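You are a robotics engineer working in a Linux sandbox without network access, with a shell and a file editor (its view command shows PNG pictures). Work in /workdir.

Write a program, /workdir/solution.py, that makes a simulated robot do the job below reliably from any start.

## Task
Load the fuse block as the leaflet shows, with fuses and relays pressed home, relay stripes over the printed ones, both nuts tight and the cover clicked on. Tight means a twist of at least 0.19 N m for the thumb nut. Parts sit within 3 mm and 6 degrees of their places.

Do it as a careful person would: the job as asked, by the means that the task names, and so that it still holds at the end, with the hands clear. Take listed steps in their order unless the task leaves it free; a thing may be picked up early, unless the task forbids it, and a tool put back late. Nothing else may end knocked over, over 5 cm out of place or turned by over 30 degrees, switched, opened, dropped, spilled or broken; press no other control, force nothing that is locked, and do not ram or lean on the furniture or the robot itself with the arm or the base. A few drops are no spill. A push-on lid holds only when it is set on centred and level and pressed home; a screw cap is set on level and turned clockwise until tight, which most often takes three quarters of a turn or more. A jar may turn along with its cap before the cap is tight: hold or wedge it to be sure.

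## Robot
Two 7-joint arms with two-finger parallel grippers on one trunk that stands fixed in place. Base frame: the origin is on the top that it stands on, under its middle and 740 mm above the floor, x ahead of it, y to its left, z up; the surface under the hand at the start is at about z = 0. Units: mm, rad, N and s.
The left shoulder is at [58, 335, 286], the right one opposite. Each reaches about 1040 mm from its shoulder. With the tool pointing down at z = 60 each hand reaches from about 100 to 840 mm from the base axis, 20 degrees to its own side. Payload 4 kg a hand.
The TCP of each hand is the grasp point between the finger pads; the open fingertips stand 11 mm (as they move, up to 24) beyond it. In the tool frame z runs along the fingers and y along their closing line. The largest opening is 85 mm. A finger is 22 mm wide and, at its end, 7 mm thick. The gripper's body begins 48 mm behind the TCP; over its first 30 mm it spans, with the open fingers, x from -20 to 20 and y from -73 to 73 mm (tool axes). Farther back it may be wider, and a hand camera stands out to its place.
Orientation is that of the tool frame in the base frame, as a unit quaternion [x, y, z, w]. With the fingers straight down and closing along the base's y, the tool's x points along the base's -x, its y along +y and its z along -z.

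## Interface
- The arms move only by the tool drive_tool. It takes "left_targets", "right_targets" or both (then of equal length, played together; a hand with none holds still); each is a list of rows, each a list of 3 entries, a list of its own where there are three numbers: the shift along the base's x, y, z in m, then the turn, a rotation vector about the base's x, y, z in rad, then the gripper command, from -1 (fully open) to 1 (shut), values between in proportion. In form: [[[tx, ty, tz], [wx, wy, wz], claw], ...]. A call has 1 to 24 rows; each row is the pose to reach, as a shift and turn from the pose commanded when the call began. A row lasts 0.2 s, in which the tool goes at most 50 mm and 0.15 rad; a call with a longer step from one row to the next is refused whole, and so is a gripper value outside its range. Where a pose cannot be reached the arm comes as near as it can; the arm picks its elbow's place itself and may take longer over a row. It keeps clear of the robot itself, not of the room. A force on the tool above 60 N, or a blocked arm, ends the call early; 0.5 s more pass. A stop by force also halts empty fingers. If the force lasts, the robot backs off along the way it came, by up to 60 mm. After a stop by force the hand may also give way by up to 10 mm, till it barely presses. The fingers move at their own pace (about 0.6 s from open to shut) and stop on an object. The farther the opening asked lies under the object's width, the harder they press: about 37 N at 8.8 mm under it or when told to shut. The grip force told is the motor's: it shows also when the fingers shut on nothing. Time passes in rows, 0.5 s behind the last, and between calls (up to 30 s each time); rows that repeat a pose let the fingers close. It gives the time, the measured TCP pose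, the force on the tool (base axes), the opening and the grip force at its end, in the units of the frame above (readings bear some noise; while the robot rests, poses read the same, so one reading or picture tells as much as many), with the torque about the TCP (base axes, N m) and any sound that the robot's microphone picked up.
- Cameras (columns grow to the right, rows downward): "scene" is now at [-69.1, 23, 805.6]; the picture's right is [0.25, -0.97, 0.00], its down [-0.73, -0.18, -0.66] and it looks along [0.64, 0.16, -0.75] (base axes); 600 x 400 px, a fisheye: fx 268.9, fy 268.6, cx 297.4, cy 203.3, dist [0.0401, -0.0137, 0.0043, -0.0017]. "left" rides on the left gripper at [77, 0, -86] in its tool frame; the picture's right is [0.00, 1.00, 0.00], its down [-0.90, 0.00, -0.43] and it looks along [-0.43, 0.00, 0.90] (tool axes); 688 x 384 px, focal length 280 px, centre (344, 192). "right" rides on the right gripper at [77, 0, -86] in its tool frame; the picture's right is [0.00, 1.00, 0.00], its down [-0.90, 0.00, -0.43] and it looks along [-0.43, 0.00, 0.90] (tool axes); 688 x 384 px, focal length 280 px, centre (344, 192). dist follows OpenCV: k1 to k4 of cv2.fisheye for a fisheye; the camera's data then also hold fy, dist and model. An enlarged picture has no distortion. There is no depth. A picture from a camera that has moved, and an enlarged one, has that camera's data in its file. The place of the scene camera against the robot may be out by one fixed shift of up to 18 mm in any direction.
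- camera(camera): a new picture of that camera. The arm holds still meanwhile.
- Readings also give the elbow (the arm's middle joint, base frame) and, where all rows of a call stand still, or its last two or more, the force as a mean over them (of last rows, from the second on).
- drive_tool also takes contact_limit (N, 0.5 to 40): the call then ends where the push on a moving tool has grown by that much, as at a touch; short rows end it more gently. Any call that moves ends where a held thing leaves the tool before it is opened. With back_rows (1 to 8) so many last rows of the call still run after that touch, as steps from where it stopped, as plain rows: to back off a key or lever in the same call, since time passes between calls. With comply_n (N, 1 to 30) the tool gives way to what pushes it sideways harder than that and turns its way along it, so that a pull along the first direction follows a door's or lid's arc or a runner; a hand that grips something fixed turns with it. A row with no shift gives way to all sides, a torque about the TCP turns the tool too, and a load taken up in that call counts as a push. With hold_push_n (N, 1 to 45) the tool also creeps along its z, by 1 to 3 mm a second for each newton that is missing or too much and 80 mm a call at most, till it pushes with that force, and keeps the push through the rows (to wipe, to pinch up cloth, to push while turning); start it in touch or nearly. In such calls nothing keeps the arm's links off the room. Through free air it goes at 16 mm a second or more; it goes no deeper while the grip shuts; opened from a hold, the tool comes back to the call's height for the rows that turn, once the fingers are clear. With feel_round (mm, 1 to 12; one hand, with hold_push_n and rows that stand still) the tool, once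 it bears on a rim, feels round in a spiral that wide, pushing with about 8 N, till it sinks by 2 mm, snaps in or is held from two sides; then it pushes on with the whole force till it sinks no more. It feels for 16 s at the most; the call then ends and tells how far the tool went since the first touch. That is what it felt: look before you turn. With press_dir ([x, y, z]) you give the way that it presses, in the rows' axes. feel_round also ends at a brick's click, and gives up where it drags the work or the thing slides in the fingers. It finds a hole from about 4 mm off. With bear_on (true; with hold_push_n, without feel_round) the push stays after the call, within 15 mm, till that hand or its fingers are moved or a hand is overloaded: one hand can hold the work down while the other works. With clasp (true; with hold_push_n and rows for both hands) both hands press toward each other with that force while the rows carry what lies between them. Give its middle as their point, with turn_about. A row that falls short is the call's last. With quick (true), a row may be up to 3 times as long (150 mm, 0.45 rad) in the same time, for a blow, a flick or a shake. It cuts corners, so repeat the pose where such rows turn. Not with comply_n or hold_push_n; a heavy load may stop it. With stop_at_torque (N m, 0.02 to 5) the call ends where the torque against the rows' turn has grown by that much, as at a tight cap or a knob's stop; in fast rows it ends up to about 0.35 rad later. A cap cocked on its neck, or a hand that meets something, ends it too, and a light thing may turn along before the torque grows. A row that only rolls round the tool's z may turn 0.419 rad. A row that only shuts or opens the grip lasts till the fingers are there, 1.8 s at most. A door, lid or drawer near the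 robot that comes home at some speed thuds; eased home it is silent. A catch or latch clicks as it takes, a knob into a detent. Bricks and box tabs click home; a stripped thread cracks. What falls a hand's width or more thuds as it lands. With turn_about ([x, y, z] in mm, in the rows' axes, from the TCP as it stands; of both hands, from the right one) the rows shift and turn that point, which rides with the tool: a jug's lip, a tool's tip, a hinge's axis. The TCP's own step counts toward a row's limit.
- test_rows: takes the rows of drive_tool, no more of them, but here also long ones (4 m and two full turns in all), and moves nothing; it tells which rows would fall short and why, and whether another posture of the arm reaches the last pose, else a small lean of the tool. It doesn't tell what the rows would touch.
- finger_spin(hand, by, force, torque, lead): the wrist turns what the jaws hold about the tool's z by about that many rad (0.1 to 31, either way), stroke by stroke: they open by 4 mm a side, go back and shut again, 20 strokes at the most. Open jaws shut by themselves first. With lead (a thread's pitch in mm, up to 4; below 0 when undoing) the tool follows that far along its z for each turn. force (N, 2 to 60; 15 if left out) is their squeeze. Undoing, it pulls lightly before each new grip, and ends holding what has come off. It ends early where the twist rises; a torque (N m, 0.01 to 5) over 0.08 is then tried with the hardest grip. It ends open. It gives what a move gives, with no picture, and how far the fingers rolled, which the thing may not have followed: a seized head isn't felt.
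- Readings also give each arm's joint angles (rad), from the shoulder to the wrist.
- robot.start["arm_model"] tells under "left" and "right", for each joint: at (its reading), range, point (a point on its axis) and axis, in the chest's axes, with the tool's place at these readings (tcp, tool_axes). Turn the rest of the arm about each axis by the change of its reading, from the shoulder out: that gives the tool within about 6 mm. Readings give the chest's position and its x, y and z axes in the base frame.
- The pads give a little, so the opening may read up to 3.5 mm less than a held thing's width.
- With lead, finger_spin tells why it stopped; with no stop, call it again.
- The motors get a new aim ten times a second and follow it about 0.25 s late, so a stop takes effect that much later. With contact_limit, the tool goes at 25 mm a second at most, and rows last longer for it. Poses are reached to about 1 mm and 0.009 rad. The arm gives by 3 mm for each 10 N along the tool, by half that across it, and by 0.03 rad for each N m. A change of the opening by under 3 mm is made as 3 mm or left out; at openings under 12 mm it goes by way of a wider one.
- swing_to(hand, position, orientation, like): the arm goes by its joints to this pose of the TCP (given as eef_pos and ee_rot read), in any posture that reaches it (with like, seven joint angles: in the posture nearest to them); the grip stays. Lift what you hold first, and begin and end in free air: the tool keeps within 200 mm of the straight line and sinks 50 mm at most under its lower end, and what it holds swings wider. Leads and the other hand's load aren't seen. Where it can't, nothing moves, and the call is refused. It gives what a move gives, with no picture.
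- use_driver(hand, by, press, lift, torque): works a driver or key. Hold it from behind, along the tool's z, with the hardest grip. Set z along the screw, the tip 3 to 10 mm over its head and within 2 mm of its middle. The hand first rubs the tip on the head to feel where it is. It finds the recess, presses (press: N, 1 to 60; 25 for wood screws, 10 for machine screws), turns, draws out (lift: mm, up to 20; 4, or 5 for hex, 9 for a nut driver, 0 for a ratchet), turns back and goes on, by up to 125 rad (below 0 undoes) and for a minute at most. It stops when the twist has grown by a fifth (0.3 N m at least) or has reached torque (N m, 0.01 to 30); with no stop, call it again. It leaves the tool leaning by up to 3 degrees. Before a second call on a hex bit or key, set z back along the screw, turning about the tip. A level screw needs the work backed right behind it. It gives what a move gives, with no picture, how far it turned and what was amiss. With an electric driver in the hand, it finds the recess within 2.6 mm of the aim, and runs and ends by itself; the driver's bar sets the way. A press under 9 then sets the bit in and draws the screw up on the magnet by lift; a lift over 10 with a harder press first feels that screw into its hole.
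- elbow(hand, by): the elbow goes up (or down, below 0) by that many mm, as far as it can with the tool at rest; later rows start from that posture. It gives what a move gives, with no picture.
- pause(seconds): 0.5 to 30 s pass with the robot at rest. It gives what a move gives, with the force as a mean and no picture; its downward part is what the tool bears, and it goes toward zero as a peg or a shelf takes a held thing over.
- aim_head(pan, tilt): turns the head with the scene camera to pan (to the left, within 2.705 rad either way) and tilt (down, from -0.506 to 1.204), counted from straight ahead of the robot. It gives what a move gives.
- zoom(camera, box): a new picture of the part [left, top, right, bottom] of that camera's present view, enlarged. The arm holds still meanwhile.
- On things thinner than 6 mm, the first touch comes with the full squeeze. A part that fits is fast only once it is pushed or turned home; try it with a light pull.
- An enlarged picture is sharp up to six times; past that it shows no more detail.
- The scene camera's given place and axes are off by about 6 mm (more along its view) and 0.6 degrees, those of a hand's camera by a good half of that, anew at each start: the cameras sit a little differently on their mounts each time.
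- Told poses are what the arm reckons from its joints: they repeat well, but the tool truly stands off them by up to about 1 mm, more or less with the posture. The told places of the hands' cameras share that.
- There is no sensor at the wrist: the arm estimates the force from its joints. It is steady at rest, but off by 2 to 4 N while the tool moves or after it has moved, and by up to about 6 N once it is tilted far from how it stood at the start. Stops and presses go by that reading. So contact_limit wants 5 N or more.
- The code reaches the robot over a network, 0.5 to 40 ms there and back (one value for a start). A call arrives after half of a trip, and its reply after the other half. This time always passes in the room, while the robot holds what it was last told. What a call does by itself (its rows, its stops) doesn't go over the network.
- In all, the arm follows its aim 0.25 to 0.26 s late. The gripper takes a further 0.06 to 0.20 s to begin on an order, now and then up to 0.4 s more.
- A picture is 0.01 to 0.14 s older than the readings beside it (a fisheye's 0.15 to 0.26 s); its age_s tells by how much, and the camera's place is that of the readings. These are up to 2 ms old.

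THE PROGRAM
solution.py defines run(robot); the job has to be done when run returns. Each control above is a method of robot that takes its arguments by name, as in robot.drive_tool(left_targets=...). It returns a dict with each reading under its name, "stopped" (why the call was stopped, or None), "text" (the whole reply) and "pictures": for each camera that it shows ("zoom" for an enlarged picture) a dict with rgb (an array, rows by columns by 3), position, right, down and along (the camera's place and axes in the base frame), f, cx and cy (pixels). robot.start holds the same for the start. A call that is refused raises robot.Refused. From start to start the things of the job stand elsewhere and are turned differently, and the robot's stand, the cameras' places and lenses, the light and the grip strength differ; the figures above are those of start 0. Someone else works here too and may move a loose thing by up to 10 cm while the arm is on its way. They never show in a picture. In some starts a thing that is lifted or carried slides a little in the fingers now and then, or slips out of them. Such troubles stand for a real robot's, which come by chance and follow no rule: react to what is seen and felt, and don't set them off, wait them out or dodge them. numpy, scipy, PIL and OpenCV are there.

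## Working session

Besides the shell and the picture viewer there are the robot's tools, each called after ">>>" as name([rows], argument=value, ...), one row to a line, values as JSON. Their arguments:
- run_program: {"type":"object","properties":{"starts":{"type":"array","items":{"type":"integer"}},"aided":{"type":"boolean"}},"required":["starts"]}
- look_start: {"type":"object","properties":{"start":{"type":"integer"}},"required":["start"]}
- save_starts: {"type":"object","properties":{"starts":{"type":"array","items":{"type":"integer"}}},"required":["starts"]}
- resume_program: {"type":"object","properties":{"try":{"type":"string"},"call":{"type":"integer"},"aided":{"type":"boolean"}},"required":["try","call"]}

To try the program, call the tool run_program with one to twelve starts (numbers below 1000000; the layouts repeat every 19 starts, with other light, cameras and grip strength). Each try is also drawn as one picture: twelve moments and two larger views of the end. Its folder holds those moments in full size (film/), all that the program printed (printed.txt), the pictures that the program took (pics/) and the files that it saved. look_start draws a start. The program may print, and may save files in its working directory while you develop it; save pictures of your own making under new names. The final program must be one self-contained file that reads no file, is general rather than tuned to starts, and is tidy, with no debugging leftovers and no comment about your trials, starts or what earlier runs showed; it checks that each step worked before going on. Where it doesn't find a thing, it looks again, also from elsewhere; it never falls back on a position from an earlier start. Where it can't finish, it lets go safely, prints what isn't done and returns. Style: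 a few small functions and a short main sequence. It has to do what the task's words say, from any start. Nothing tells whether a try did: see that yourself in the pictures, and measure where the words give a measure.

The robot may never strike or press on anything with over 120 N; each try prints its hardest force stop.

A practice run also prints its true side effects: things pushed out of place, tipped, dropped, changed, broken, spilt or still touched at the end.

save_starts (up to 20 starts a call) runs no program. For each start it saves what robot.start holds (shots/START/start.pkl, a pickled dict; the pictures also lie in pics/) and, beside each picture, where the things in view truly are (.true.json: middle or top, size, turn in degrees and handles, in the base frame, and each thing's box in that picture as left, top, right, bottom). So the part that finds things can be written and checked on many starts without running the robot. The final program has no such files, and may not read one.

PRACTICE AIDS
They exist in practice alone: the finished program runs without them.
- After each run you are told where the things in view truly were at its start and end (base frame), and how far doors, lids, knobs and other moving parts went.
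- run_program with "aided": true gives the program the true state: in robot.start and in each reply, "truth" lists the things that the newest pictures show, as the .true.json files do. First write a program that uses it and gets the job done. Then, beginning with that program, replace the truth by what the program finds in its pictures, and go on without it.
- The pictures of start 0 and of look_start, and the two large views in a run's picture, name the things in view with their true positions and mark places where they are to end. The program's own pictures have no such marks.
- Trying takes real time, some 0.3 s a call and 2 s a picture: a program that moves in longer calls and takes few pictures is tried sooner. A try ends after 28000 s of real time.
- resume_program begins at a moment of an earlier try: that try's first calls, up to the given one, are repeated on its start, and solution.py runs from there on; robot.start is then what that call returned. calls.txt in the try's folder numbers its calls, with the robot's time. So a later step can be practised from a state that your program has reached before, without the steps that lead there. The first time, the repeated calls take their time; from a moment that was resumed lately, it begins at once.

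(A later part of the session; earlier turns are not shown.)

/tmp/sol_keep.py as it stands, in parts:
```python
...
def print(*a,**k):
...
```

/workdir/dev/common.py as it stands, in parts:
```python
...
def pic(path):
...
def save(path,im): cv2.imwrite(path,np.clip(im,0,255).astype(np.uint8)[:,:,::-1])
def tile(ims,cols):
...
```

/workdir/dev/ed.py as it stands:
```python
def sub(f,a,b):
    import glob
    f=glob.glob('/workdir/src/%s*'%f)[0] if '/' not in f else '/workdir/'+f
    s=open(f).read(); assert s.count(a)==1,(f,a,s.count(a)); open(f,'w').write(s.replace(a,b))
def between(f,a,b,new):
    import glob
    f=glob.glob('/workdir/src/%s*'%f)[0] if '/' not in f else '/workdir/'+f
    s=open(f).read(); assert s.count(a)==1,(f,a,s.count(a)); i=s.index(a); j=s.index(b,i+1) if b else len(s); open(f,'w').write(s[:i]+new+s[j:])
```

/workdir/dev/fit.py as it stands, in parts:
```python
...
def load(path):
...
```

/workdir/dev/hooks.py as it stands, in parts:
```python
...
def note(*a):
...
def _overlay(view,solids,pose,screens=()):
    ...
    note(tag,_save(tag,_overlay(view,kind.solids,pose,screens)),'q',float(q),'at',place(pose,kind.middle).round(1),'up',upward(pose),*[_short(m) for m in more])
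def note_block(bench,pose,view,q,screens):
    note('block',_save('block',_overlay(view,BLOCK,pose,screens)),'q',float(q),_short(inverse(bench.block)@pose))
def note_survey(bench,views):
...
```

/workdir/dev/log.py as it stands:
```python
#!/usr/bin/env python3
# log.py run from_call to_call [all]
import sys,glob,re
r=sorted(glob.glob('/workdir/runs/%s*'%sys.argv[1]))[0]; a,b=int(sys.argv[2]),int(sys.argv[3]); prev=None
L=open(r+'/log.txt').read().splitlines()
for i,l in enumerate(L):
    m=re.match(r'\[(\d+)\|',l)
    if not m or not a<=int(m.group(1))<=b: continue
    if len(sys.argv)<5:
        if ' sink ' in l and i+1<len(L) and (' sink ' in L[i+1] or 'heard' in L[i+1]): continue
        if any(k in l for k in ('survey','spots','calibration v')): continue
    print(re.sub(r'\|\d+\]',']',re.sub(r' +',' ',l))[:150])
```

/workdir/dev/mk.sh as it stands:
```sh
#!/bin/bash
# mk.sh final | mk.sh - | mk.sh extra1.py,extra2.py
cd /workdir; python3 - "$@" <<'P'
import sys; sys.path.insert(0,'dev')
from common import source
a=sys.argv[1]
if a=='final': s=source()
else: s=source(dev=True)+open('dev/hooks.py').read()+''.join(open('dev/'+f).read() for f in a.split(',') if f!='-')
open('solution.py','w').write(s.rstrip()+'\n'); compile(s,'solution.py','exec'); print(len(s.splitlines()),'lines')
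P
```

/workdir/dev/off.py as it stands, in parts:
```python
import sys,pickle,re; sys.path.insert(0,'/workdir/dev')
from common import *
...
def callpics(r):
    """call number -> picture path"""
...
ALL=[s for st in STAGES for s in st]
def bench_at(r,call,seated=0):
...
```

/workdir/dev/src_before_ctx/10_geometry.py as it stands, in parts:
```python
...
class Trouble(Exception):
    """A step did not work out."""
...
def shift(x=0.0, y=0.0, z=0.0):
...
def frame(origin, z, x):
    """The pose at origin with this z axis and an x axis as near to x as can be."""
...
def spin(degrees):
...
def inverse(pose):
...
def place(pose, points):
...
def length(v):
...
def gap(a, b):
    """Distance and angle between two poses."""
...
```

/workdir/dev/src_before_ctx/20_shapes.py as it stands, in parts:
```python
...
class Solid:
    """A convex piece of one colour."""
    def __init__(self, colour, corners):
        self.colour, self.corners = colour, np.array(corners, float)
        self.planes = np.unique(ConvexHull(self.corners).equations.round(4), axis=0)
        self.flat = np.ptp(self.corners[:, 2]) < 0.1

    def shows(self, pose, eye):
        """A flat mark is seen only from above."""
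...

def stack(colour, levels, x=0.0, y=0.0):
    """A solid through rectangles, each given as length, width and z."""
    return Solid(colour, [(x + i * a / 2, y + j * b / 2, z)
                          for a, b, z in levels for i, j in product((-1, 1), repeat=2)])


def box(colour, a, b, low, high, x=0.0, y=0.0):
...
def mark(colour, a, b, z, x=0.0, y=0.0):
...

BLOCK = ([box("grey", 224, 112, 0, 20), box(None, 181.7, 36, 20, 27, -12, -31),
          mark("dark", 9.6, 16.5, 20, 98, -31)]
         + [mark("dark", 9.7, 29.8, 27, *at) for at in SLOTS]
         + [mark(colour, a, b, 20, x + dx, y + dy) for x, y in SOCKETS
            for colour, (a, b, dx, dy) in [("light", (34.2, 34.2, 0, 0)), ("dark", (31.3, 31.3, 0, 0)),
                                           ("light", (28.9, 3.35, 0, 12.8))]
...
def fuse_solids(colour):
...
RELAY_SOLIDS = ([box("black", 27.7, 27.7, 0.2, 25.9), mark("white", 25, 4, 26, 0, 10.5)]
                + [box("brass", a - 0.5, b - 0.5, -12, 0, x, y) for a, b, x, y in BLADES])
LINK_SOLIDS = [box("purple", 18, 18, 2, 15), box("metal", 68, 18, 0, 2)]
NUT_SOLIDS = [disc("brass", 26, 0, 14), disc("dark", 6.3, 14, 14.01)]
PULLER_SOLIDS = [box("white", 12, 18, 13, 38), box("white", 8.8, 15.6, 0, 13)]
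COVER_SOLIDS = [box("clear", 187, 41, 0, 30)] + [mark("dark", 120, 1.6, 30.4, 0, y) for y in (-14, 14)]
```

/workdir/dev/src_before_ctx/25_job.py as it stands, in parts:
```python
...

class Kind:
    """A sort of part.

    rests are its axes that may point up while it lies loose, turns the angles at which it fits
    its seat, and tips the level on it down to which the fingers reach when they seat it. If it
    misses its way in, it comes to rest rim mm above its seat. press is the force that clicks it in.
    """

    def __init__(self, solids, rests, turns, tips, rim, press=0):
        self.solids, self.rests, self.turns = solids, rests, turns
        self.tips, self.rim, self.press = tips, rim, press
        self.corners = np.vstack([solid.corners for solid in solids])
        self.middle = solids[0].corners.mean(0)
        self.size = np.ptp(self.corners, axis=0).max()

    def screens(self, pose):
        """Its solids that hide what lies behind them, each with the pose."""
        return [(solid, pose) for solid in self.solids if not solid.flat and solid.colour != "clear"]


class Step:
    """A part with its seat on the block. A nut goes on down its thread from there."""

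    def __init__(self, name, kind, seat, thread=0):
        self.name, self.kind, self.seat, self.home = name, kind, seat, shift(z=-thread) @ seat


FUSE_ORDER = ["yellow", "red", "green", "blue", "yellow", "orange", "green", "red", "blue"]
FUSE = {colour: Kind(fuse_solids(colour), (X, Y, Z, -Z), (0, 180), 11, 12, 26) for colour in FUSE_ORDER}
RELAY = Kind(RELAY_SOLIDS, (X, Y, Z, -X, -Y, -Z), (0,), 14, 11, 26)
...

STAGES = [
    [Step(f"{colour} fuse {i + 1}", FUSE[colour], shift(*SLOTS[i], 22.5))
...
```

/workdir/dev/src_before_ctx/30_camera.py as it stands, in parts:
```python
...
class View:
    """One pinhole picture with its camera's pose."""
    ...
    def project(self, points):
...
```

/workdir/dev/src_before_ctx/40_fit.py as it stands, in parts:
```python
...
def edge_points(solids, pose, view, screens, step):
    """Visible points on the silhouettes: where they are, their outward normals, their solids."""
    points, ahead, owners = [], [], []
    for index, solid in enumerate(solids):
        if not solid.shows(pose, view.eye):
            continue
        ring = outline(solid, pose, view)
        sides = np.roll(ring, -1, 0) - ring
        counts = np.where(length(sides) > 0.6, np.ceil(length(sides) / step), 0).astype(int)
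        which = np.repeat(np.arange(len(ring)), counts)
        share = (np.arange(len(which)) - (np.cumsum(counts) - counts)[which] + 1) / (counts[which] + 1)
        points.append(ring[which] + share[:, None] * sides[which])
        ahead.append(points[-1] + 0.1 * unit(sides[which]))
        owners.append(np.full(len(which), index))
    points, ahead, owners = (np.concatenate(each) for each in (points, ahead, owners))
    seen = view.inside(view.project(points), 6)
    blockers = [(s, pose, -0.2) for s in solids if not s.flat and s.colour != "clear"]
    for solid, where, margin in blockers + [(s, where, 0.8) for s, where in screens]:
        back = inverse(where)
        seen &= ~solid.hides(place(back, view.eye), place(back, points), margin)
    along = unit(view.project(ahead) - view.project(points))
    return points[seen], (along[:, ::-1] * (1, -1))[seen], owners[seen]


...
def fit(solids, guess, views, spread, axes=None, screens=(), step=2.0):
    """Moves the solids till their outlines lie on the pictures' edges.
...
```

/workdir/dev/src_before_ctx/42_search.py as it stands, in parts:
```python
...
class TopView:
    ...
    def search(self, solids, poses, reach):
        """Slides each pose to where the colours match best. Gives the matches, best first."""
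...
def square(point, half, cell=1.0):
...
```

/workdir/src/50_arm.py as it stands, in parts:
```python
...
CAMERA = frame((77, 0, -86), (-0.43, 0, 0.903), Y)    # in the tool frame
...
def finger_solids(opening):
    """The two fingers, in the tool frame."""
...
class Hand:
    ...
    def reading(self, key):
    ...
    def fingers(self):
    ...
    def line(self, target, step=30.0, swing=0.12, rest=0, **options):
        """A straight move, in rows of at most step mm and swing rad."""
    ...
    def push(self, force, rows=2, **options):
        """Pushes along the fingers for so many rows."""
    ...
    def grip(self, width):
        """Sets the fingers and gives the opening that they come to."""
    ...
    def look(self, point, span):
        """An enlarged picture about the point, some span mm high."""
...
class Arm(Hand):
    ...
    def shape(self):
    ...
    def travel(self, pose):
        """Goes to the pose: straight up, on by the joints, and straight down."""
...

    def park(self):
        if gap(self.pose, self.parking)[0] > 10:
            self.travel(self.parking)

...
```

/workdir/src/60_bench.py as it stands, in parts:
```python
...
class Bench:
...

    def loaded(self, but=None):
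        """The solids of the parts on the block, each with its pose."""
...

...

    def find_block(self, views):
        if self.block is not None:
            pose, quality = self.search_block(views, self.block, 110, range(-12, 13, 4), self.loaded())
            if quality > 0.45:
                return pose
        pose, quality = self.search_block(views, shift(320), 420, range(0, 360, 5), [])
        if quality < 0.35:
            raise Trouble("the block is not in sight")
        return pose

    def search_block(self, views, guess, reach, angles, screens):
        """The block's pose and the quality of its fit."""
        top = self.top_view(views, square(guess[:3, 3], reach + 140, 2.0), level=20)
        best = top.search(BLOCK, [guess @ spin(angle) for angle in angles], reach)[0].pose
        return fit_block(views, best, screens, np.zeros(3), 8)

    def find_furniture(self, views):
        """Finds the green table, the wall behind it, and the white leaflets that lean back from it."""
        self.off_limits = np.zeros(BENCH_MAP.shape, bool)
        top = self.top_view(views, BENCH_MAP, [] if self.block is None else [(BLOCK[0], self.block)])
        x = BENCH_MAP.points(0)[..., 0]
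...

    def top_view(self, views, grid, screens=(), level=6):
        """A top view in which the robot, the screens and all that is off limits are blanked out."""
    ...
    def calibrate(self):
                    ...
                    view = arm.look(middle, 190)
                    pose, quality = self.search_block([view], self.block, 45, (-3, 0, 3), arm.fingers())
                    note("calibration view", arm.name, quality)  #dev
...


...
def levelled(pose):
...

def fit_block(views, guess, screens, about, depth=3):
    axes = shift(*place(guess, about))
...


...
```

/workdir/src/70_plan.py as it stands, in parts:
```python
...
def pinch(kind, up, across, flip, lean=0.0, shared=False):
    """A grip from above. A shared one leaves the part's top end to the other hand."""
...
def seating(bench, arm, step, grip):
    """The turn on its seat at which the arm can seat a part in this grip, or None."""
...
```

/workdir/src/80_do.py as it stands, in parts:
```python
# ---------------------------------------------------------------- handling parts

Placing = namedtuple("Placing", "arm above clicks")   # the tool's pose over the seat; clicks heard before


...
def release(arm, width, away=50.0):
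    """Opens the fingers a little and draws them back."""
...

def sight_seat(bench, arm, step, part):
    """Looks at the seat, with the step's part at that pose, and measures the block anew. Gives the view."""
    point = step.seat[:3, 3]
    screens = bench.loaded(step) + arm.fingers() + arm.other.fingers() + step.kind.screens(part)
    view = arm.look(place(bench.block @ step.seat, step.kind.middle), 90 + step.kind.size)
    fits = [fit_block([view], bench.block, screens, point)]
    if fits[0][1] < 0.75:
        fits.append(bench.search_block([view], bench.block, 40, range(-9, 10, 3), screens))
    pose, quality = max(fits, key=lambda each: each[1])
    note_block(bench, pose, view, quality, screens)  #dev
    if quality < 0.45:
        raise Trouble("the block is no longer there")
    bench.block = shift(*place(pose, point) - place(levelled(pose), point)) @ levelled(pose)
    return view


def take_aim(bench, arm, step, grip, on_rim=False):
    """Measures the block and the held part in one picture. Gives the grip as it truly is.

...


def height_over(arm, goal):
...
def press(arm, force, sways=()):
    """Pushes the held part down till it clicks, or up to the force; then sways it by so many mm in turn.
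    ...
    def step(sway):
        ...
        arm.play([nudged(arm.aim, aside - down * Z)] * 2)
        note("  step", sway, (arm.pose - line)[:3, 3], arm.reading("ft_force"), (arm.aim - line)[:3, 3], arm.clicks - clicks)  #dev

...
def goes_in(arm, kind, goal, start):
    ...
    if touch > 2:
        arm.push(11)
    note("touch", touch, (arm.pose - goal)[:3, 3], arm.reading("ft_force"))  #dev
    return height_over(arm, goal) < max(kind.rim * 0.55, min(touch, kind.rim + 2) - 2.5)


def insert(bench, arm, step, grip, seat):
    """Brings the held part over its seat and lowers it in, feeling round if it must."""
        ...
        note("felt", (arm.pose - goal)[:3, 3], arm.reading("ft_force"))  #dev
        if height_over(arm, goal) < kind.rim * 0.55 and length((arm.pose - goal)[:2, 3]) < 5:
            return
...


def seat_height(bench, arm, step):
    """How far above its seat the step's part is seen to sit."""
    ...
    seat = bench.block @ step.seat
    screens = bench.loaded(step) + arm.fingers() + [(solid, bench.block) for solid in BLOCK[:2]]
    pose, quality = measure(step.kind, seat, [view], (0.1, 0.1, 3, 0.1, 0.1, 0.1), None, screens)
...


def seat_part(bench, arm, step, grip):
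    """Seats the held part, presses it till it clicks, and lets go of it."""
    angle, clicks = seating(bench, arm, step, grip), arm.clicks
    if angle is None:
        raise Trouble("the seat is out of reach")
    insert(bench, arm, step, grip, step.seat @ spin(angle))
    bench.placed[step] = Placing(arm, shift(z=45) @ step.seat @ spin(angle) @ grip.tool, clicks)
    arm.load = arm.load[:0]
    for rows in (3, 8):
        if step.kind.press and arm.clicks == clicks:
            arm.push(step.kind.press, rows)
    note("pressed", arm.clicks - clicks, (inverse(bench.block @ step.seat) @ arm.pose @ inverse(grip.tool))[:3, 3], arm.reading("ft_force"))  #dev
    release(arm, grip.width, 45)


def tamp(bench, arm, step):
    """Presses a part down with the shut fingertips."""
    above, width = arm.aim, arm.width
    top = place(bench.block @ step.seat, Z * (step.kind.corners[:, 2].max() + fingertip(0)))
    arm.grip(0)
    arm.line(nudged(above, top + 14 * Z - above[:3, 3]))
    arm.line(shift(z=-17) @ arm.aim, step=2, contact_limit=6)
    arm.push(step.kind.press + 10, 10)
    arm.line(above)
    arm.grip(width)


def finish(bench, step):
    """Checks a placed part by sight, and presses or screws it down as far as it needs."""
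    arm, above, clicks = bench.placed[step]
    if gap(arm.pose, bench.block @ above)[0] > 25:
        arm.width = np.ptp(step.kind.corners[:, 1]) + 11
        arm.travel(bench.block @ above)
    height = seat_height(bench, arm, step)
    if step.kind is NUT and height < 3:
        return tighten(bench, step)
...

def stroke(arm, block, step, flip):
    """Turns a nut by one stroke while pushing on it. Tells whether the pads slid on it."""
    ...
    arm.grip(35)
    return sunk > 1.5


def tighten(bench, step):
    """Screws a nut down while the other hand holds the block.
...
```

View /workdir/pics/m.png

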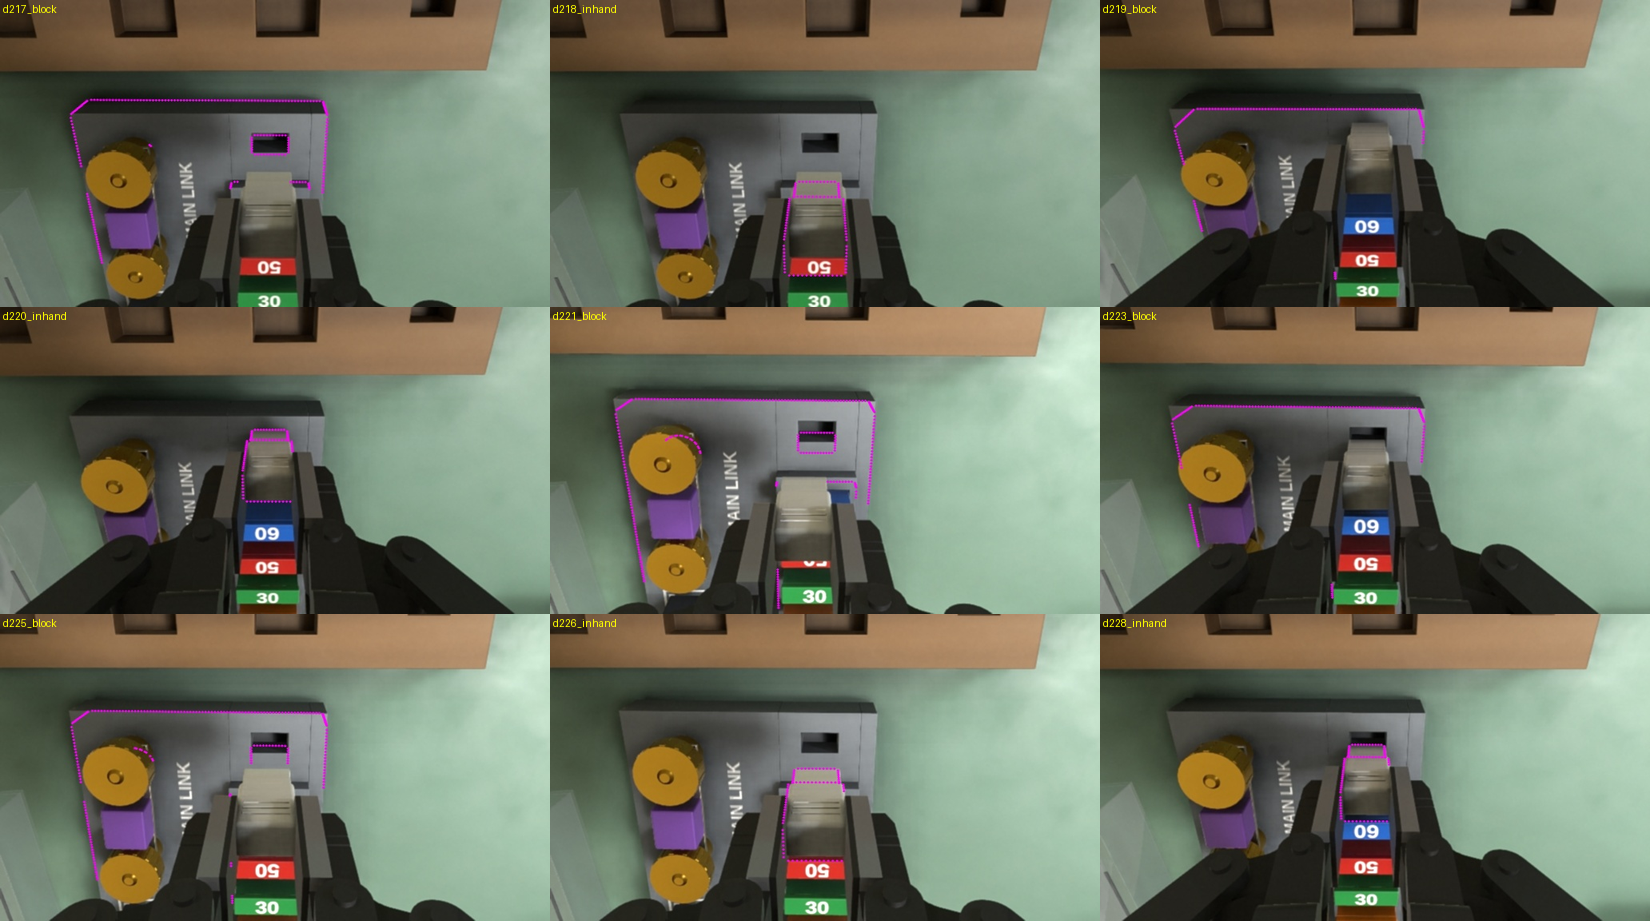

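```bash
cd /workdir; cp -r src dev/src_b033; PYTHONPATH=dev python3 - <<'P'
from ed import *
# solids
sub('20','''        self.flat = np.ptp(self.corners[:, 2]) < 0.1
''','''        self.flat = np.ptp(self.corners[:, 2]) < 0.1
        self.opaque = not self.flat and colour != "clear"
''')
sub('20','''BLOCK = ([box("grey", 224, 112, 0, 20), box(None, 181.7, 36, 20, 27, -12, -31),
          mark("dark", 9.6, 16.5, 20, 98, -31)]''','''BLOCK = ([box("grey", 224, 112, 0, 20), box(None, 181.7, 36, 20, 27, -12, -31),
          mark(None, 224, 112, 20), mark("dark", 9.6, 16.5, 20, 98, -31)]''')
sub('20','''def stack(colour''','''def screens_of(solids, pose):
    """Those solids that hide what lies behind them, each with the pose."""
    return [(solid, pose) for solid in solids if solid.opaque]


def stack(colour''')
sub('40','''for s in solids if not s.flat and s.colour != "clear"]''','''for s in solids if s.opaque]''')
between('25','class Kind:','FUSE_ORDER =','''class Kind:
    """A sort of part.

    rests are its axes that may point up while it lies loose, turns the angles at which it fits
    its seat, and tips the level on it down to which the fingers reach when they seat it. If it
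    misses its way in, it comes to rest rim mm above its seat; below gate mm it is surely in.
    press is the force that clicks it home.
    """

    def __init__(self, solids, rests, turns, tips, rim, gate, press=0):
        self.solids, self.rests, self.turns = solids, rests, turns
        self.tips, self.rim, self.gate, self.press = tips, rim, gate, press
        self.corners = np.vstack([solid.corners for solid in solids])
        self.middle = solids[0].corners.mean(0)
        self.size = np.ptp(self.corners, axis=0).max()


class Step:
    """A part with its seat on the block. A nut goes on down its thread from there."""

    def __init__(self, name, kind, seat, thread=0):
        self.name, self.kind, self.seat = name, kind, seat
        solids = [Solid(solid.colour, place(seat, solid.corners) - thread * Z) for solid in kind.solids]
        self.showing = [solid for solid in solids if solid.corners[:, 2].max() > 24 and kind is not COVER]


''')
between('25','FUSE = {','STAGES =','''FUSE = {colour: Kind(fuse_solids(colour), (X, Y, Z, -Z), (0, 180), 11, 12, 8.5, 24) for colour in FUSE_ORDER}
RELAY = Kind(RELAY_SOLIDS, (X, Y, Z, -X, -Y, -Z), (0,), 14, 11, 6.3, 26)
LINK = Kind(LINK_SOLIDS, (Z, Y, -Z), (0, 180), 4, 17, 9)
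NUT = Kind(NUT_SOLIDS, (Z, X), (0, 90, 180, 270), 4, 9, 5)
PULLER = Kind(PULLER_SOLIDS, (Z, X, Y), (0, 180), 24, 13, 7)
COVER = Kind(COVER_SOLIDS, (Z,), (0, 180), 12, 7, 4, 30)

''')
between('60','    def loaded(','    def park(','''    def parts(self, but=None):
        """The solids of the parts on the block, in its frame."""
        return [solid for step in self.placed if step is not but for solid in step.showing]

    def loaded(self, but=None):
        return screens_of(self.parts(but), self.block)

''')
between('60','    def find_block(','    def find_furniture(','''    def find_block(self, views):
        solids = BLOCK + self.parts()
        if self.block is not None:
            pose, quality = self.search_block(solids, views, self.block, 110, range(-12, 13, 4))
            note("find", quality)  #dev
            if quality > 0.45:
                return pose
        pose, quality = self.search_block(solids, views, shift(320), 420, range(0, 360, 5))
        if quality < 0.35:
            raise Trouble("the block is not in sight")
        return pose

    def search_block(self, solids, views, guess, reach, angles, screens=()):
        """The block's pose and the quality of its fit."""
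        top = self.top_view(views, square(guess[:3, 3], reach + 140, 2.0), screens, level=20)
        best = top.search(solids, [guess @ spin(angle) for angle in angles], reach)[0].pose
        return fit_block(solids, views, best, screens, np.zeros(3), 8)

''')
sub('60','self.search_block([view], self.block, 45,','self.search_block(BLOCK, [view], self.block, 45,')
between('60','def fit_block(','# ------','''def fit_block(solids, views, guess, screens, about, depth=3):
    axes = shift(*place(guess, about))
    pose, _ = fit(solids, guess, views, (3, 3, depth, 0.5, 0.5, 1.5), axes, screens, step=4)
    return fit(solids, pose, views, (1, 1, depth / 3, 0.3, 0.3, 0.4), axes, screens, step=4)


''')
between('80','def sight_seat(','def take_aim(','''def sight_seat(bench, arm, step, part):
    """Looks at the seat, with the step's part at that pose, and measures the block anew. Gives the view."""
    point, solids = step.seat[:3, 3], BLOCK + bench.parts(step)
    screens = arm.fingers() + arm.other.fingers() + screens_of(step.kind.solids, part)
    view = arm.look(place(bench.block @ step.seat, step.kind.middle), 90 + step.kind.size)
    pose, quality = fit_block(solids, [view], bench.block, screens, point)
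    if quality < 0.7:
        farther = bench.search_block(solids, [view], bench.block, 18, range(-9, 10, 3), screens)
        pose, quality = farther if farther[1] > quality + 0.1 else (pose, quality)
    note_block(bench, pose, view, quality, screens, solids)  #dev
    if quality < 0.45:
        raise Trouble("the block is no longer there")
    bench.block = shift(*place(pose, point) - place(levelled(pose), point)) @ levelled(pose)
    return view


''')
sub('dev/hooks.py','def note_block(bench,pose,view,q,screens):','def note_block(bench,pose,view,q,screens,solids):')
sub('dev/hooks.py','_overlay(view,BLOCK,pose,screens)','_overlay(view,solids,pose,screens)')
sub('80','''        arm.push(11)
    note("touch"''','''        press(arm, 11)
    note("touch"''')
sub('80','max(kind.rim * 0.55, min(touch','max(kind.gate, min(touch')
sub('80','''if height_over(arm, goal) < kind.rim * 0.55 and length((arm.pose - goal)[:2, 3]) < 5:''','''if height_over(arm, goal) < kind.gate:''')
sub('80','''        note("  step", sway,''','''        if sway: note("  step", sway,''')
sub('80','[(solid, bench.block) for solid in BLOCK[:2]]','screens_of(BLOCK[:2], bench.block)')
between('80','def seat_part(','def stroke(','''def seat_part(bench, arm, step, grip):
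    """Seats the held part, presses it till it clicks, and lets go of it."""
    angle, clicks = seating(bench, arm, step, grip), arm.clicks
    if angle is None:
        raise Trouble("the seat is out of reach")
    insert(bench, arm, step, grip, step.seat @ spin(angle))
    bench.placed[step] = Placing(arm, step.seat @ spin(angle) @ grip.tool, grip.width, clicks)
    arm.load = arm.load[:0]
    if step.kind.press and arm.clicks == clicks:
        press(arm, step.kind.press, SWAYS)
    note("pressed", arm.clicks - clicks, (inverse(bench.block @ step.seat) @ arm.pose @ inverse(grip.tool))[:3, 3], arm.reading("ft_force"))  #dev
    release(arm, grip.width, 45)


def finish(bench, step):
    """Checks a placed part by sight, and presses or screws it down as far as it needs."""
    arm, tool, width, clicks = bench.placed[step]
    if gap(arm.pose, shift(z=45) @ bench.block @ tool)[0] > 25:
        arm.width = width + 11
        arm.travel(shift(z=45) @ bench.block @ tool)
    height = seat_height(bench, arm, step)
    if step.kind is NUT and height < 3:
        return tighten(bench, step)
    if step.kind.press and (height > 2.5 or arm.clicks == clicks):
        arm.line(shift(z=45) @ bench.block @ tool)
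        arm.line(shift(z=max(height, 0) + 3) @ bench.block @ tool, step=5, contact_limit=8)
        arm.grip(width - 12)
        press(arm, step.kind.press + 6, SWAYS)
        release(arm, width, 45)
        height = seat_height(bench, arm, step)
    if height > (1.8 if step.kind.press and arm.clicks == clicks else 2.5):
        raise Trouble("the part is not home")


''')
sub('80','''Placing = namedtuple("Placing", "arm above clicks")   # the tool's pose over the seat; clicks heard before
''','''Placing = namedtuple("Placing", "arm tool width clicks")    # the grip in the block's frame; clicks heard before
SWAYS = (0, 1.5, -1.5, -3, 0, 3, 0)
''')
sub('80','return sunk > 1.5','return sunk > 2.5')
P
dev/mk.sh -; cat dev/common.py | head -40
```

```text
1653 lines
import glob, json, sys, os, time
import numpy as np, cv2
np.set_printoptions(precision=2, suppress=True, linewidth=200)
def source(upto=99,dev=False):
    s=''.join(open(f).read() for f in sorted(glob.glob('/workdir/src/*.py')) if int(os.path.basename(f)[:2])<=upto)
    return s if dev else ''.join(l for l in s.splitlines(True) if not l.rstrip().endswith('#dev'))
def pic(path):
    d=json.load(open(path[:-4]+'.json')); d['rgb']=cv2.imread(path)[:,:,::-1].copy(); return d
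def save(path,im): cv2.imwrite(path,np.clip(im,0,255).astype(np.uint8)[:,:,::-1])
def tile(ims,cols):
    h=max(i.shape[0] for i in ims); w=max(i.shape[1] for i in ims); W=np.zeros((h*((len(ims)+cols-1)//cols),w*cols,3),np.uint8)
    for j,i in enumerate(ims): W[(j//cols)*h:(j//cols)*h+i.shape[0],(j%cols)*w:(j%cols)*w+i.shape[1]]=np.clip(i,0,255)
    return W
DATA=sorted(glob.glob('/workdir/runs/011_*')+glob.glob('/workdir/runs/012_*'))
```

```bash
cd /workdir; cat > dev/t18.py <<'P'
# block fits with the loaded model on recorded close views
import sys; sys.path.insert(0,'/workdir/dev')
from off import *
r,surv,n=sys.argv[1],int(sys.argv[2]),int(sys.argv[3])
t=time.time(); f,b=bench_at(r,surv,n); print(b.block[:3,3],time.time()-t)
ims=[]; first=b.block.copy()
for c in map(int,sys.argv[4:]):
    p=pic(f.pics[c]); arm=b.arms[0]; v=View(p,arm.gains); tool=v.told@inverse(CAMERA)
    step=ALL[n]; grip=pinch(step.kind,Z,Y,1)
    screens=[(s,tool) for s in finger_solids(grip.width)]+screens_of(step.kind.solids,tool@inverse(grip.tool))
    solids=BLOCK+b.parts()
    for d in (0,5,-5):
        t=time.time(); pose,q=fit_block(solids,[v],first@shift(x=d),screens,step.seat[:3,3]); print(c,d,round(q,2),place(inverse(first)@pose,step.seat[:3,3])-step.seat[:3,3],round(time.time()-t,1))
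    t=time.time(); pose,q=b.search_block(solids,[v],first@shift(x=10),18,range(-9,10,3),screens); print(c,'search',round(q,2),place(inverse(first)@pose,step.seat[:3,3])-step.seat[:3,3],round(time.time()-t,1))
    im=np.clip(v.rgb,0,255).astype(np.uint8)
    for a in v.project(edge_points(solids,pose,v,screens,1.5)[0]): cv2.circle(im,tuple(a.astype(int).tolist()),1,(255,0,255),-1)
    ims.append(im)
save('pics/m.png',tile(ims,2))
P
grep -n "survey" runs/033_start37/log.txt | awk -F'[][|]' '$2>1780 && $2<1830' | cut -c1-100; python3 dev/t18.py 033_start37 1815 15 1828 1833 1840 1852
```

```text
501:[1814|3163] survey d214 [294.8 -54.5   0.   -0.   -0.  -90.6] cpu 95.0Traceback (most recent call last):
  File "/workdir/dev/t18.py", line 5, in <module>
    t=time.time(); f,b=bench_at(r,surv,n); print(b.block[:3,3],time.time()-t)
                       ~~~~~~~~^^^^^^^^^^
  File "/workdir/dev/off.py", line 36, in bench_at
    m=re.search(r'\[%d\|\d+\] survey d\d+ \[([^\]]*)\]'%call,L); v=np.array(m.group(1).split(),float); b.block=shift(*v[:3])@spin(v[5])
                                                                            ^^^^^^^
AttributeError: 'NoneType' object has no attribute 'group'
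```

```bash
cd /workdir; python3 dev/t18.py 033_start37 1814 15 1828 1833 1840 1852
```

```text
find 0.53
find 0.79
[294.94 -54.74   0.  ] 1.5995502471923828Traceback (most recent call last):
  File "/workdir/dev/t18.py", line 8, in <module>
    p=pic(f.pics[c]); arm=b.arms[0]; v=View(p,arm.gains); tool=v.told@inverse(CAMERA)
          ~~~~~~^^^
KeyError: 1828
```

```bash
cd /workdir; awk '$1>1808 && $1<1856 && $NF=="zoom"{printf "%s ",$1}' runs/033_start37/calls.txt; sed -i 's/    p=pic(f.pics\[c\]); arm=b.arms\[0\]/    c=max(k for k in f.pics if k<=c); p=pic(f.pics[c]); arm=b.arms[0]/' dev/t18.py; python3 dev/t18.py 033_start37 1814 15 1828 1833 1840 1852
```

```text
1811 1814 1821 1826 1833 1838 1845 1850 find 0.53
find 0.79
[294.94 -54.74   0.  ] 1.5568194389343262
1826 0 0.71 [-2.31  0.53 -1.45] 0.2
1826 5 0.7 [-2.32  0.53 -1.46] 0.2
1826 -5 0.7 [-2.34  0.58 -1.49] 0.2
1826 search 0.68 [-2.5   0.69 -1.66] 0.3
1833 0 0.85 [-2.29  0.16 -0.77] 0.2
1833 5 0.85 [-2.29  0.16 -0.77] 0.2
1833 -5 0.84 [-2.3   0.16 -0.78] 0.2
1833 search 0.85 [-2.3   0.16 -0.77] 0.3
1838 0 0.75 [-2.27  0.52 -1.29] 0.2
1838 5 0.74 [-2.25  0.5  -1.26] 0.2
1838 -5 0.74 [-2.3   0.5  -1.32] 0.2
1838 search 0.76 [-2.28  0.5  -1.3 ] 0.3
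1850 0 0.72 [-2.24 -0.07 -1.16] 0.2
1850 5 0.73 [-2.2  -0.09 -1.09] 0.2
1850 -5 0.72 [-2.24 -0.07 -1.16] 0.2
1850 search 0.72 [-2.24 -0.09 -1.15] 0.3
```

```bash
cd /workdir; for r in runs/033_*; do echo "== $r"; grep PRINT $r/log.txt | sed 's/|[0-9]*\] PRINT/]/' | awk '{k=$0; sub(/^\[[0-9]*\] /,"",k); if(k!=p){printf "\n%s",substr($0,1,110)} else printf " +"; p=k}'; echo; done
```

```text
== runs/033_start21

[94] yellow fuse 1: the part is not home + +
[452] green fuse 7: stopped (right hand): the held thing left the tool; the commanded pose is now the measured
[643] blue fuse 9: the hands touched
[906] relay 3: the part is no longer there + + +
[1110] relay 3: the part is not in sight
[1131] relay 3: the part is no longer there
[1273] relay 3: the part is not in sight
[1294] relay 3: the part is no longer there
[1339] nut 1: stopped in row 4 (right hand): the held thing left the tool; the commanded pose is now the measu
[1729] nut 2: the fingers came down on something
[1819] nut 2: the part is not in its seat
[1840] nut 2: the part is no longer there + + +
[1893] nut 2: the part cannot be taken
[1949] Not done: relay 3, nut 2
== runs/033_start24

[93] yellow fuse 1: the part is not home +
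[189] red fuse 2: the part is not home + +
[279] green fuse 3: the fingers missed the part
[361] green fuse 3: the part is not home + + + +
[877] relay 2: the part is no longer there
[1846] fuse puller: the part is not in sight +
[2007] cover: the part is not home + + + + + + +
[2138] Not done: green fuse 3, cover
== runs/033_start27

[373] yellow fuse 5: the part does not go in
[471] yellow fuse 5: the part is not in sight +
[627] orange fuse 6: the part is not in sight + + +
[862] green fuse 7: the part is not in sight + + +
[1222] yellow fuse 5: the part is not in sight + + +
[1551] orange fuse 6: the part is not in sight + + +
[1785] green fuse 7: the part is not in sight + + +
[2059] relay 2: stopped in row 6 (right hand): the held thing left the tool; the commanded pose is now the mea
[2310] relay 1: the part is no longer there + +
[2528] relay 1: the fingers came down on something
[2939] nut 2: stopped in row 1 (left hand): the force on the tool passed its limit at 60 N (the readings are f
[3350] fuse puller: the part is not in sight +
[3483] Not done: yellow fuse 5, orange fuse 6, green fuse 7, relay 1
== runs/033_start28

[274] blue fuse 4: the part is not home + + +
[392] yellow fuse 5: the part is not in sight + +
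[581] yellow fuse 5: the part is not home
[721] green fuse 7: the part is not home + +
[893] blue fuse 4: the part is not home + + +
[965] yellow fuse 5: the part is not home + + +
[1037] green fuse 7: the part is not home + + +
[1247] relay 3: the fingers came down on something + +
[1852] nut 2: the part is not in sight + + + + + + +
[2311] fuse puller: the part is no longer there + + +
[2468] fuse puller: the part is not in sight
[2490] fuse puller: the part is no longer there + +
[2568] Not done: blue fuse 4, yellow fuse 5, green fuse 7, nut 2, fuse puller
== runs/033_start29

[170] red fuse 2: the part is not home + + +
[284] green fuse 3: the part is not home + + +
[356] blue fuse 4: the fingers came down on something
[547] yellow fuse 5: the part is not in sight + + +
[1024] red fuse 8: the hands touched +
[1212] red fuse 2: the part is not home + + +
[1395] yellow fuse 5: the part is not in sight + + +
[2733] fuse puller: the part is no longer there + +
[2783] fuse puller: the fingers came down on something
[2801] fuse puller: the part is no longer there + + +
[2884] Not done: red fuse 2, yellow fuse 5, fuse puller
== runs/033_start30

[496] red fuse 8: the part is not home
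[1168] nut 2: the block is no longer there
[1565] The fuse block is loaded.
== runs/033_start31

[89] yellow fuse 1: the part is not home + +
[448] green fuse 7: the part is not in sight + + + + + + +
[972] relay 2: stopped (left hand): the held thing left the tool; the commanded pose is now the measured one
[989] relay 2: the fingers missed the part
[1213] relay 3: the part is not in sight + + + + + + +
[2715] nut 2: stopped in row 4 (left hand): the held thing left the tool; the commanded pose is now the measur
[2823] nut 2: the part is not in its seat
[2844] nut 2: the part cannot be taken +
[2874] nut 2: the part is no longer there
[2975] nut 2: the part is not in sight
[3001] nut 2: the part is no longer there
[3067] Not done: green fuse 7, relay 3, nut 2
== runs/033_start32

[299] yellow fuse 5: the fingers missed the part
[377] yellow fuse 5: the part is not home
[618] blue fuse 9: the fingers missed the part
[640] blue fuse 9: the part is no longer there + + + +
[750] blue fuse 9: stopped in row 3 (right hand): the held thing left the tool; the commanded pose is now the 
[773] blue fuse 9: the fingers missed the part
[1755] Not done: blue fuse 9
== runs/033_start33

[87] yellow fuse 1: the part is not home +
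[1202] nut 1: stopped in row 14 (right hand): the held thing left the tool; the commanded pose is now the meas
[1684] The fuse block is loaded.
== runs/033_start35

[284] yellow fuse 5: the fingers missed the part
[456] green fuse 7: the fingers missed the part
[893] nut 1: stopped in row 6 (left hand): the held thing left the tool; the commanded pose is now the measure
[914] nut 1: stopped (right hand): the held thing left the tool; the commanded pose is now the measured one
[1738] The fuse block is loaded.
== runs/033_start36

[132] red fuse 2: the fingers missed the part
[248] green fuse 3: the part is not home + + +
[495] yellow fuse 5: the part is not in its seat
[592] yellow fuse 5: the part is not in sight + +
[968] red fuse 8: the hands touched
[1213] yellow fuse 5: the part is not in sight + + +
[2450] fuse puller: the part is no longer there
[2606] cover: the part is not home + + + + + + +
[2737] Not done: yellow fuse 5, cover
== runs/033_start37

[205] blue fuse 4: the part is no longer there
[415] orange fuse 6: the part is not in sight
[712] blue fuse 9: the block is no longer there
[997] main link: the fingers came down on something +
[1040] main link: the part cannot be taken
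[1875] fuse puller: the part does not go in
[1903] fuse puller: the fingers came down on something
[2018] The fuse block is loaded.
```

```bash
cd /workdir; python3 dev/log.py 033_start35 878 940 | cut -c1-170; echo; python3 dev/log.py 033_start33 1185 1225| cut -c1-170; echo;  python3 dev/log.py 033_start21 1325 1365| cut -c1-170; echo; python3 dev/log.py 033_start31 2700 2740| cut -c1-170
```

```text
[886] examine d141 q 0.99 at [169.3 -94.6 7. ] up [0. 0. 1.] 316.54 0.88345945 0
[886] PLAN nut 1 left w 26.0 m 6 z [ 0. 0. -1.] landing None
[889] pick d142 q 0.68 at [169.2 -94.6 7.1] up [0. 0. 1.] 1 [-0. 0. 1.]
[893] call left drive_tool stopped in row 6 (left hand): the held thing left the tool; the commanded pose is now the measured one
[893] PRINT nut 1: stopped in row 6 (left hand): the held thing left the tool; the commanded pose is now the measured one
[905] examine d144 q 0.99 at [89.7 67.8 7. ] up [0. 0. 1.] 319.94 0.8929321 0
[905] PLAN nut 1 right w 26.0 m 6 z [-0.04 -0.26 -0.97] landing (array([ 80., 130., 0.]), array([0., 0., 1.]))
[909] pick d145 q 0.71 at [89.3 68.2 7.1] up [0. 0. 1.] 1 [-0. 0. 1.]
[914] call right swing_to heard: thud | stopped (right hand): the held thing left the tool; the commanded pose is now the measured one
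[914] PRINT nut 1: stopped (right hand): the held thing left the tool; the commanded pose is now the measured one
[926] examine d147 q 0.99 at [ 70.2 104.5 7. ] up [0. 0. 1.] 315.13 0.87828666 0
[926] PLAN nut 1 right w 26.0 m 6 z [ 0. 0. -1.] landing None
[931] pick d148 q 0.63 at [ 69.5 104.8 7.1] up [0. 0. 1.] 1 [ 0. -0. 1.]
[938] block d149 q 0.94 [-2.1 -2.2 0.4 0.3 0. -0. ]
[938] in hand d150 q 0.72 at [375. -36.3 65.4] up [0. 0. 1.] [ 1.2 -0.9 0.5 -0. 0.9 0. ]

[1187] stroke 4.9 1.39 12.6 [ 1.6 -0.4 2.4] -0.01 [-0.1 0. 23.9]
[1192] stroke 2.0 3.89 13.4 [5.2 8.2 1.8] 0.14 [-0.4 0.8 26. ]
[1197] stroke 1.6 3.99 12.4 [13.1 6.7 -2.3] -0.36 [ 0.6 -5.8 17. ]
[1202] call right drive_tool stopped in row 14 (right hand): the held thing left the tool; the commanded pose is now the measured one
[1202] PRINT nut 1: stopped in row 14 (right hand): the held thing left the tool; the commanded pose is now the measured one
[1204] call left drive_tool stopped in row 2 (left hand): the held thing left the tool; the commanded pose is now the measured one
[1219] block d174 q 0.89 [ 0.4 -1.5 1.3 0.2 0.3 0.3]
[1219] seated d175 q 0.84 at [360.2 -60.8 38.3] up [0. 0. 1.] [ 0. -0. -5.9 -0. -0. 0. ]

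[1332] examine d217 q 0.97 at [ 320.5 -236. 7. ] up [0. 0. 1.] 310.1 0.8559322 0
[1332] PLAN nut 1 right w 26.0 m 6 z [-0. -0. -1.] landing None
[1335] pick d218 q 0.69 at [ 321.3 -236.1 7.1] up [0. 0. 1.] 1 [-0. -0. 1.]
[1339] call right drive_tool stopped in row 4 (right hand): the held thing left the tool; the commanded pose is now the measured one
[1339] PRINT nut 1: stopped in row 4 (right hand): the held thing left the tool; the commanded pose is now the measured one
[1350] examine d220 q 0.89 at [ 124.8 -229.7 7. ] up [0. 0. 1.] 300.54 0.8238442 0
[1350] PLAN nut 1 left w 26.0 m 6 z [-0.12 -0.23 -0.97] landing (array([ 110., -170., 0.]), array([0., 0., 1.]))
[1354] pick d221 q 0.69 at [ 124.8 -229.7 7.1] up [0. 0. 1.] 1 [-0. -0. 1.]

[2708] examine d364 q 0.99 at [ 108.9 -140.6 7. ] up [0. 0. 1.] 319.52 0.87134105 0
[2708] PLAN nut 2 left w 26.0 m 6 z [ 0. 0. -1.] landing None
[2711] pick d365 q 0.67 at [ 109.1 -140.5 7.1] up [0. 0. 1.] 1 [-0. 0. 1.]
[2715] call left drive_tool stopped in row 4 (left hand): the held thing left the tool; the commanded pose is now the measured one
[2715] PRINT nut 2: stopped in row 4 (left hand): the held thing left the tool; the commanded pose is now the measured one
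[2727] examine d367 q 0.94 at [ 125.3 -184.7 7. ] up [0. 0. 1.] 299.12 0.8157068 0
[2727] PLAN nut 2 left w 26.0 m 6 z [ 0. 0. -1.] landing None
[2730] pick d368 q 0.63 at [ 125.6 -184.4 7. ] up [0. 0. 1.] 1 [-0. -0. 1.]
[2737] block d369 q 0.72 [-0.5 -3.9 0.8 0.3 0.1 1.4]
[2737] in hand d370 q 0.64 at [357. -46.2 64.6] up [0. 0. 1.] [-0.1 -1. 0.2 0.2 0.9 -0. ]
[2740] touch -2.65 [ 0.01 -0.33 -2.65] [-2.3 -0.6 -0.5]
[2740] pressed 0 [ 0.44 1.08 -2.81] [-2.3 -0.6 -0.5]
```

```bash
cd /workdir; python3 - <<'P'
import sys; sys.path.insert(0,'/workdir/dev')
from off import *
ims=[]
for r,cs in (('033_start21',(1332,1335,1350,1354)),('033_start31',(2727,2730,2737)),('033_start35',(905,909))):
    P=callpics(r)
    for c in cs:
        k=max(k for k in P if k<=c); im=pic(P[k])['rgb']; h,w=im.shape[:2]
        im=cv2.resize(im[h//2-130:h//2+130,w//2-170:w//2+170],None,fx=1.5,fy=1.5,interpolation=cv2.INTER_CUBIC); cv2.putText(im,'%s %d'%(r[-2:],k),(5,20),0,.6,(255,255,0),2); ims.append(im)
save('pics/m.png',tile(ims,3))
P
```

```text
(no output)
```

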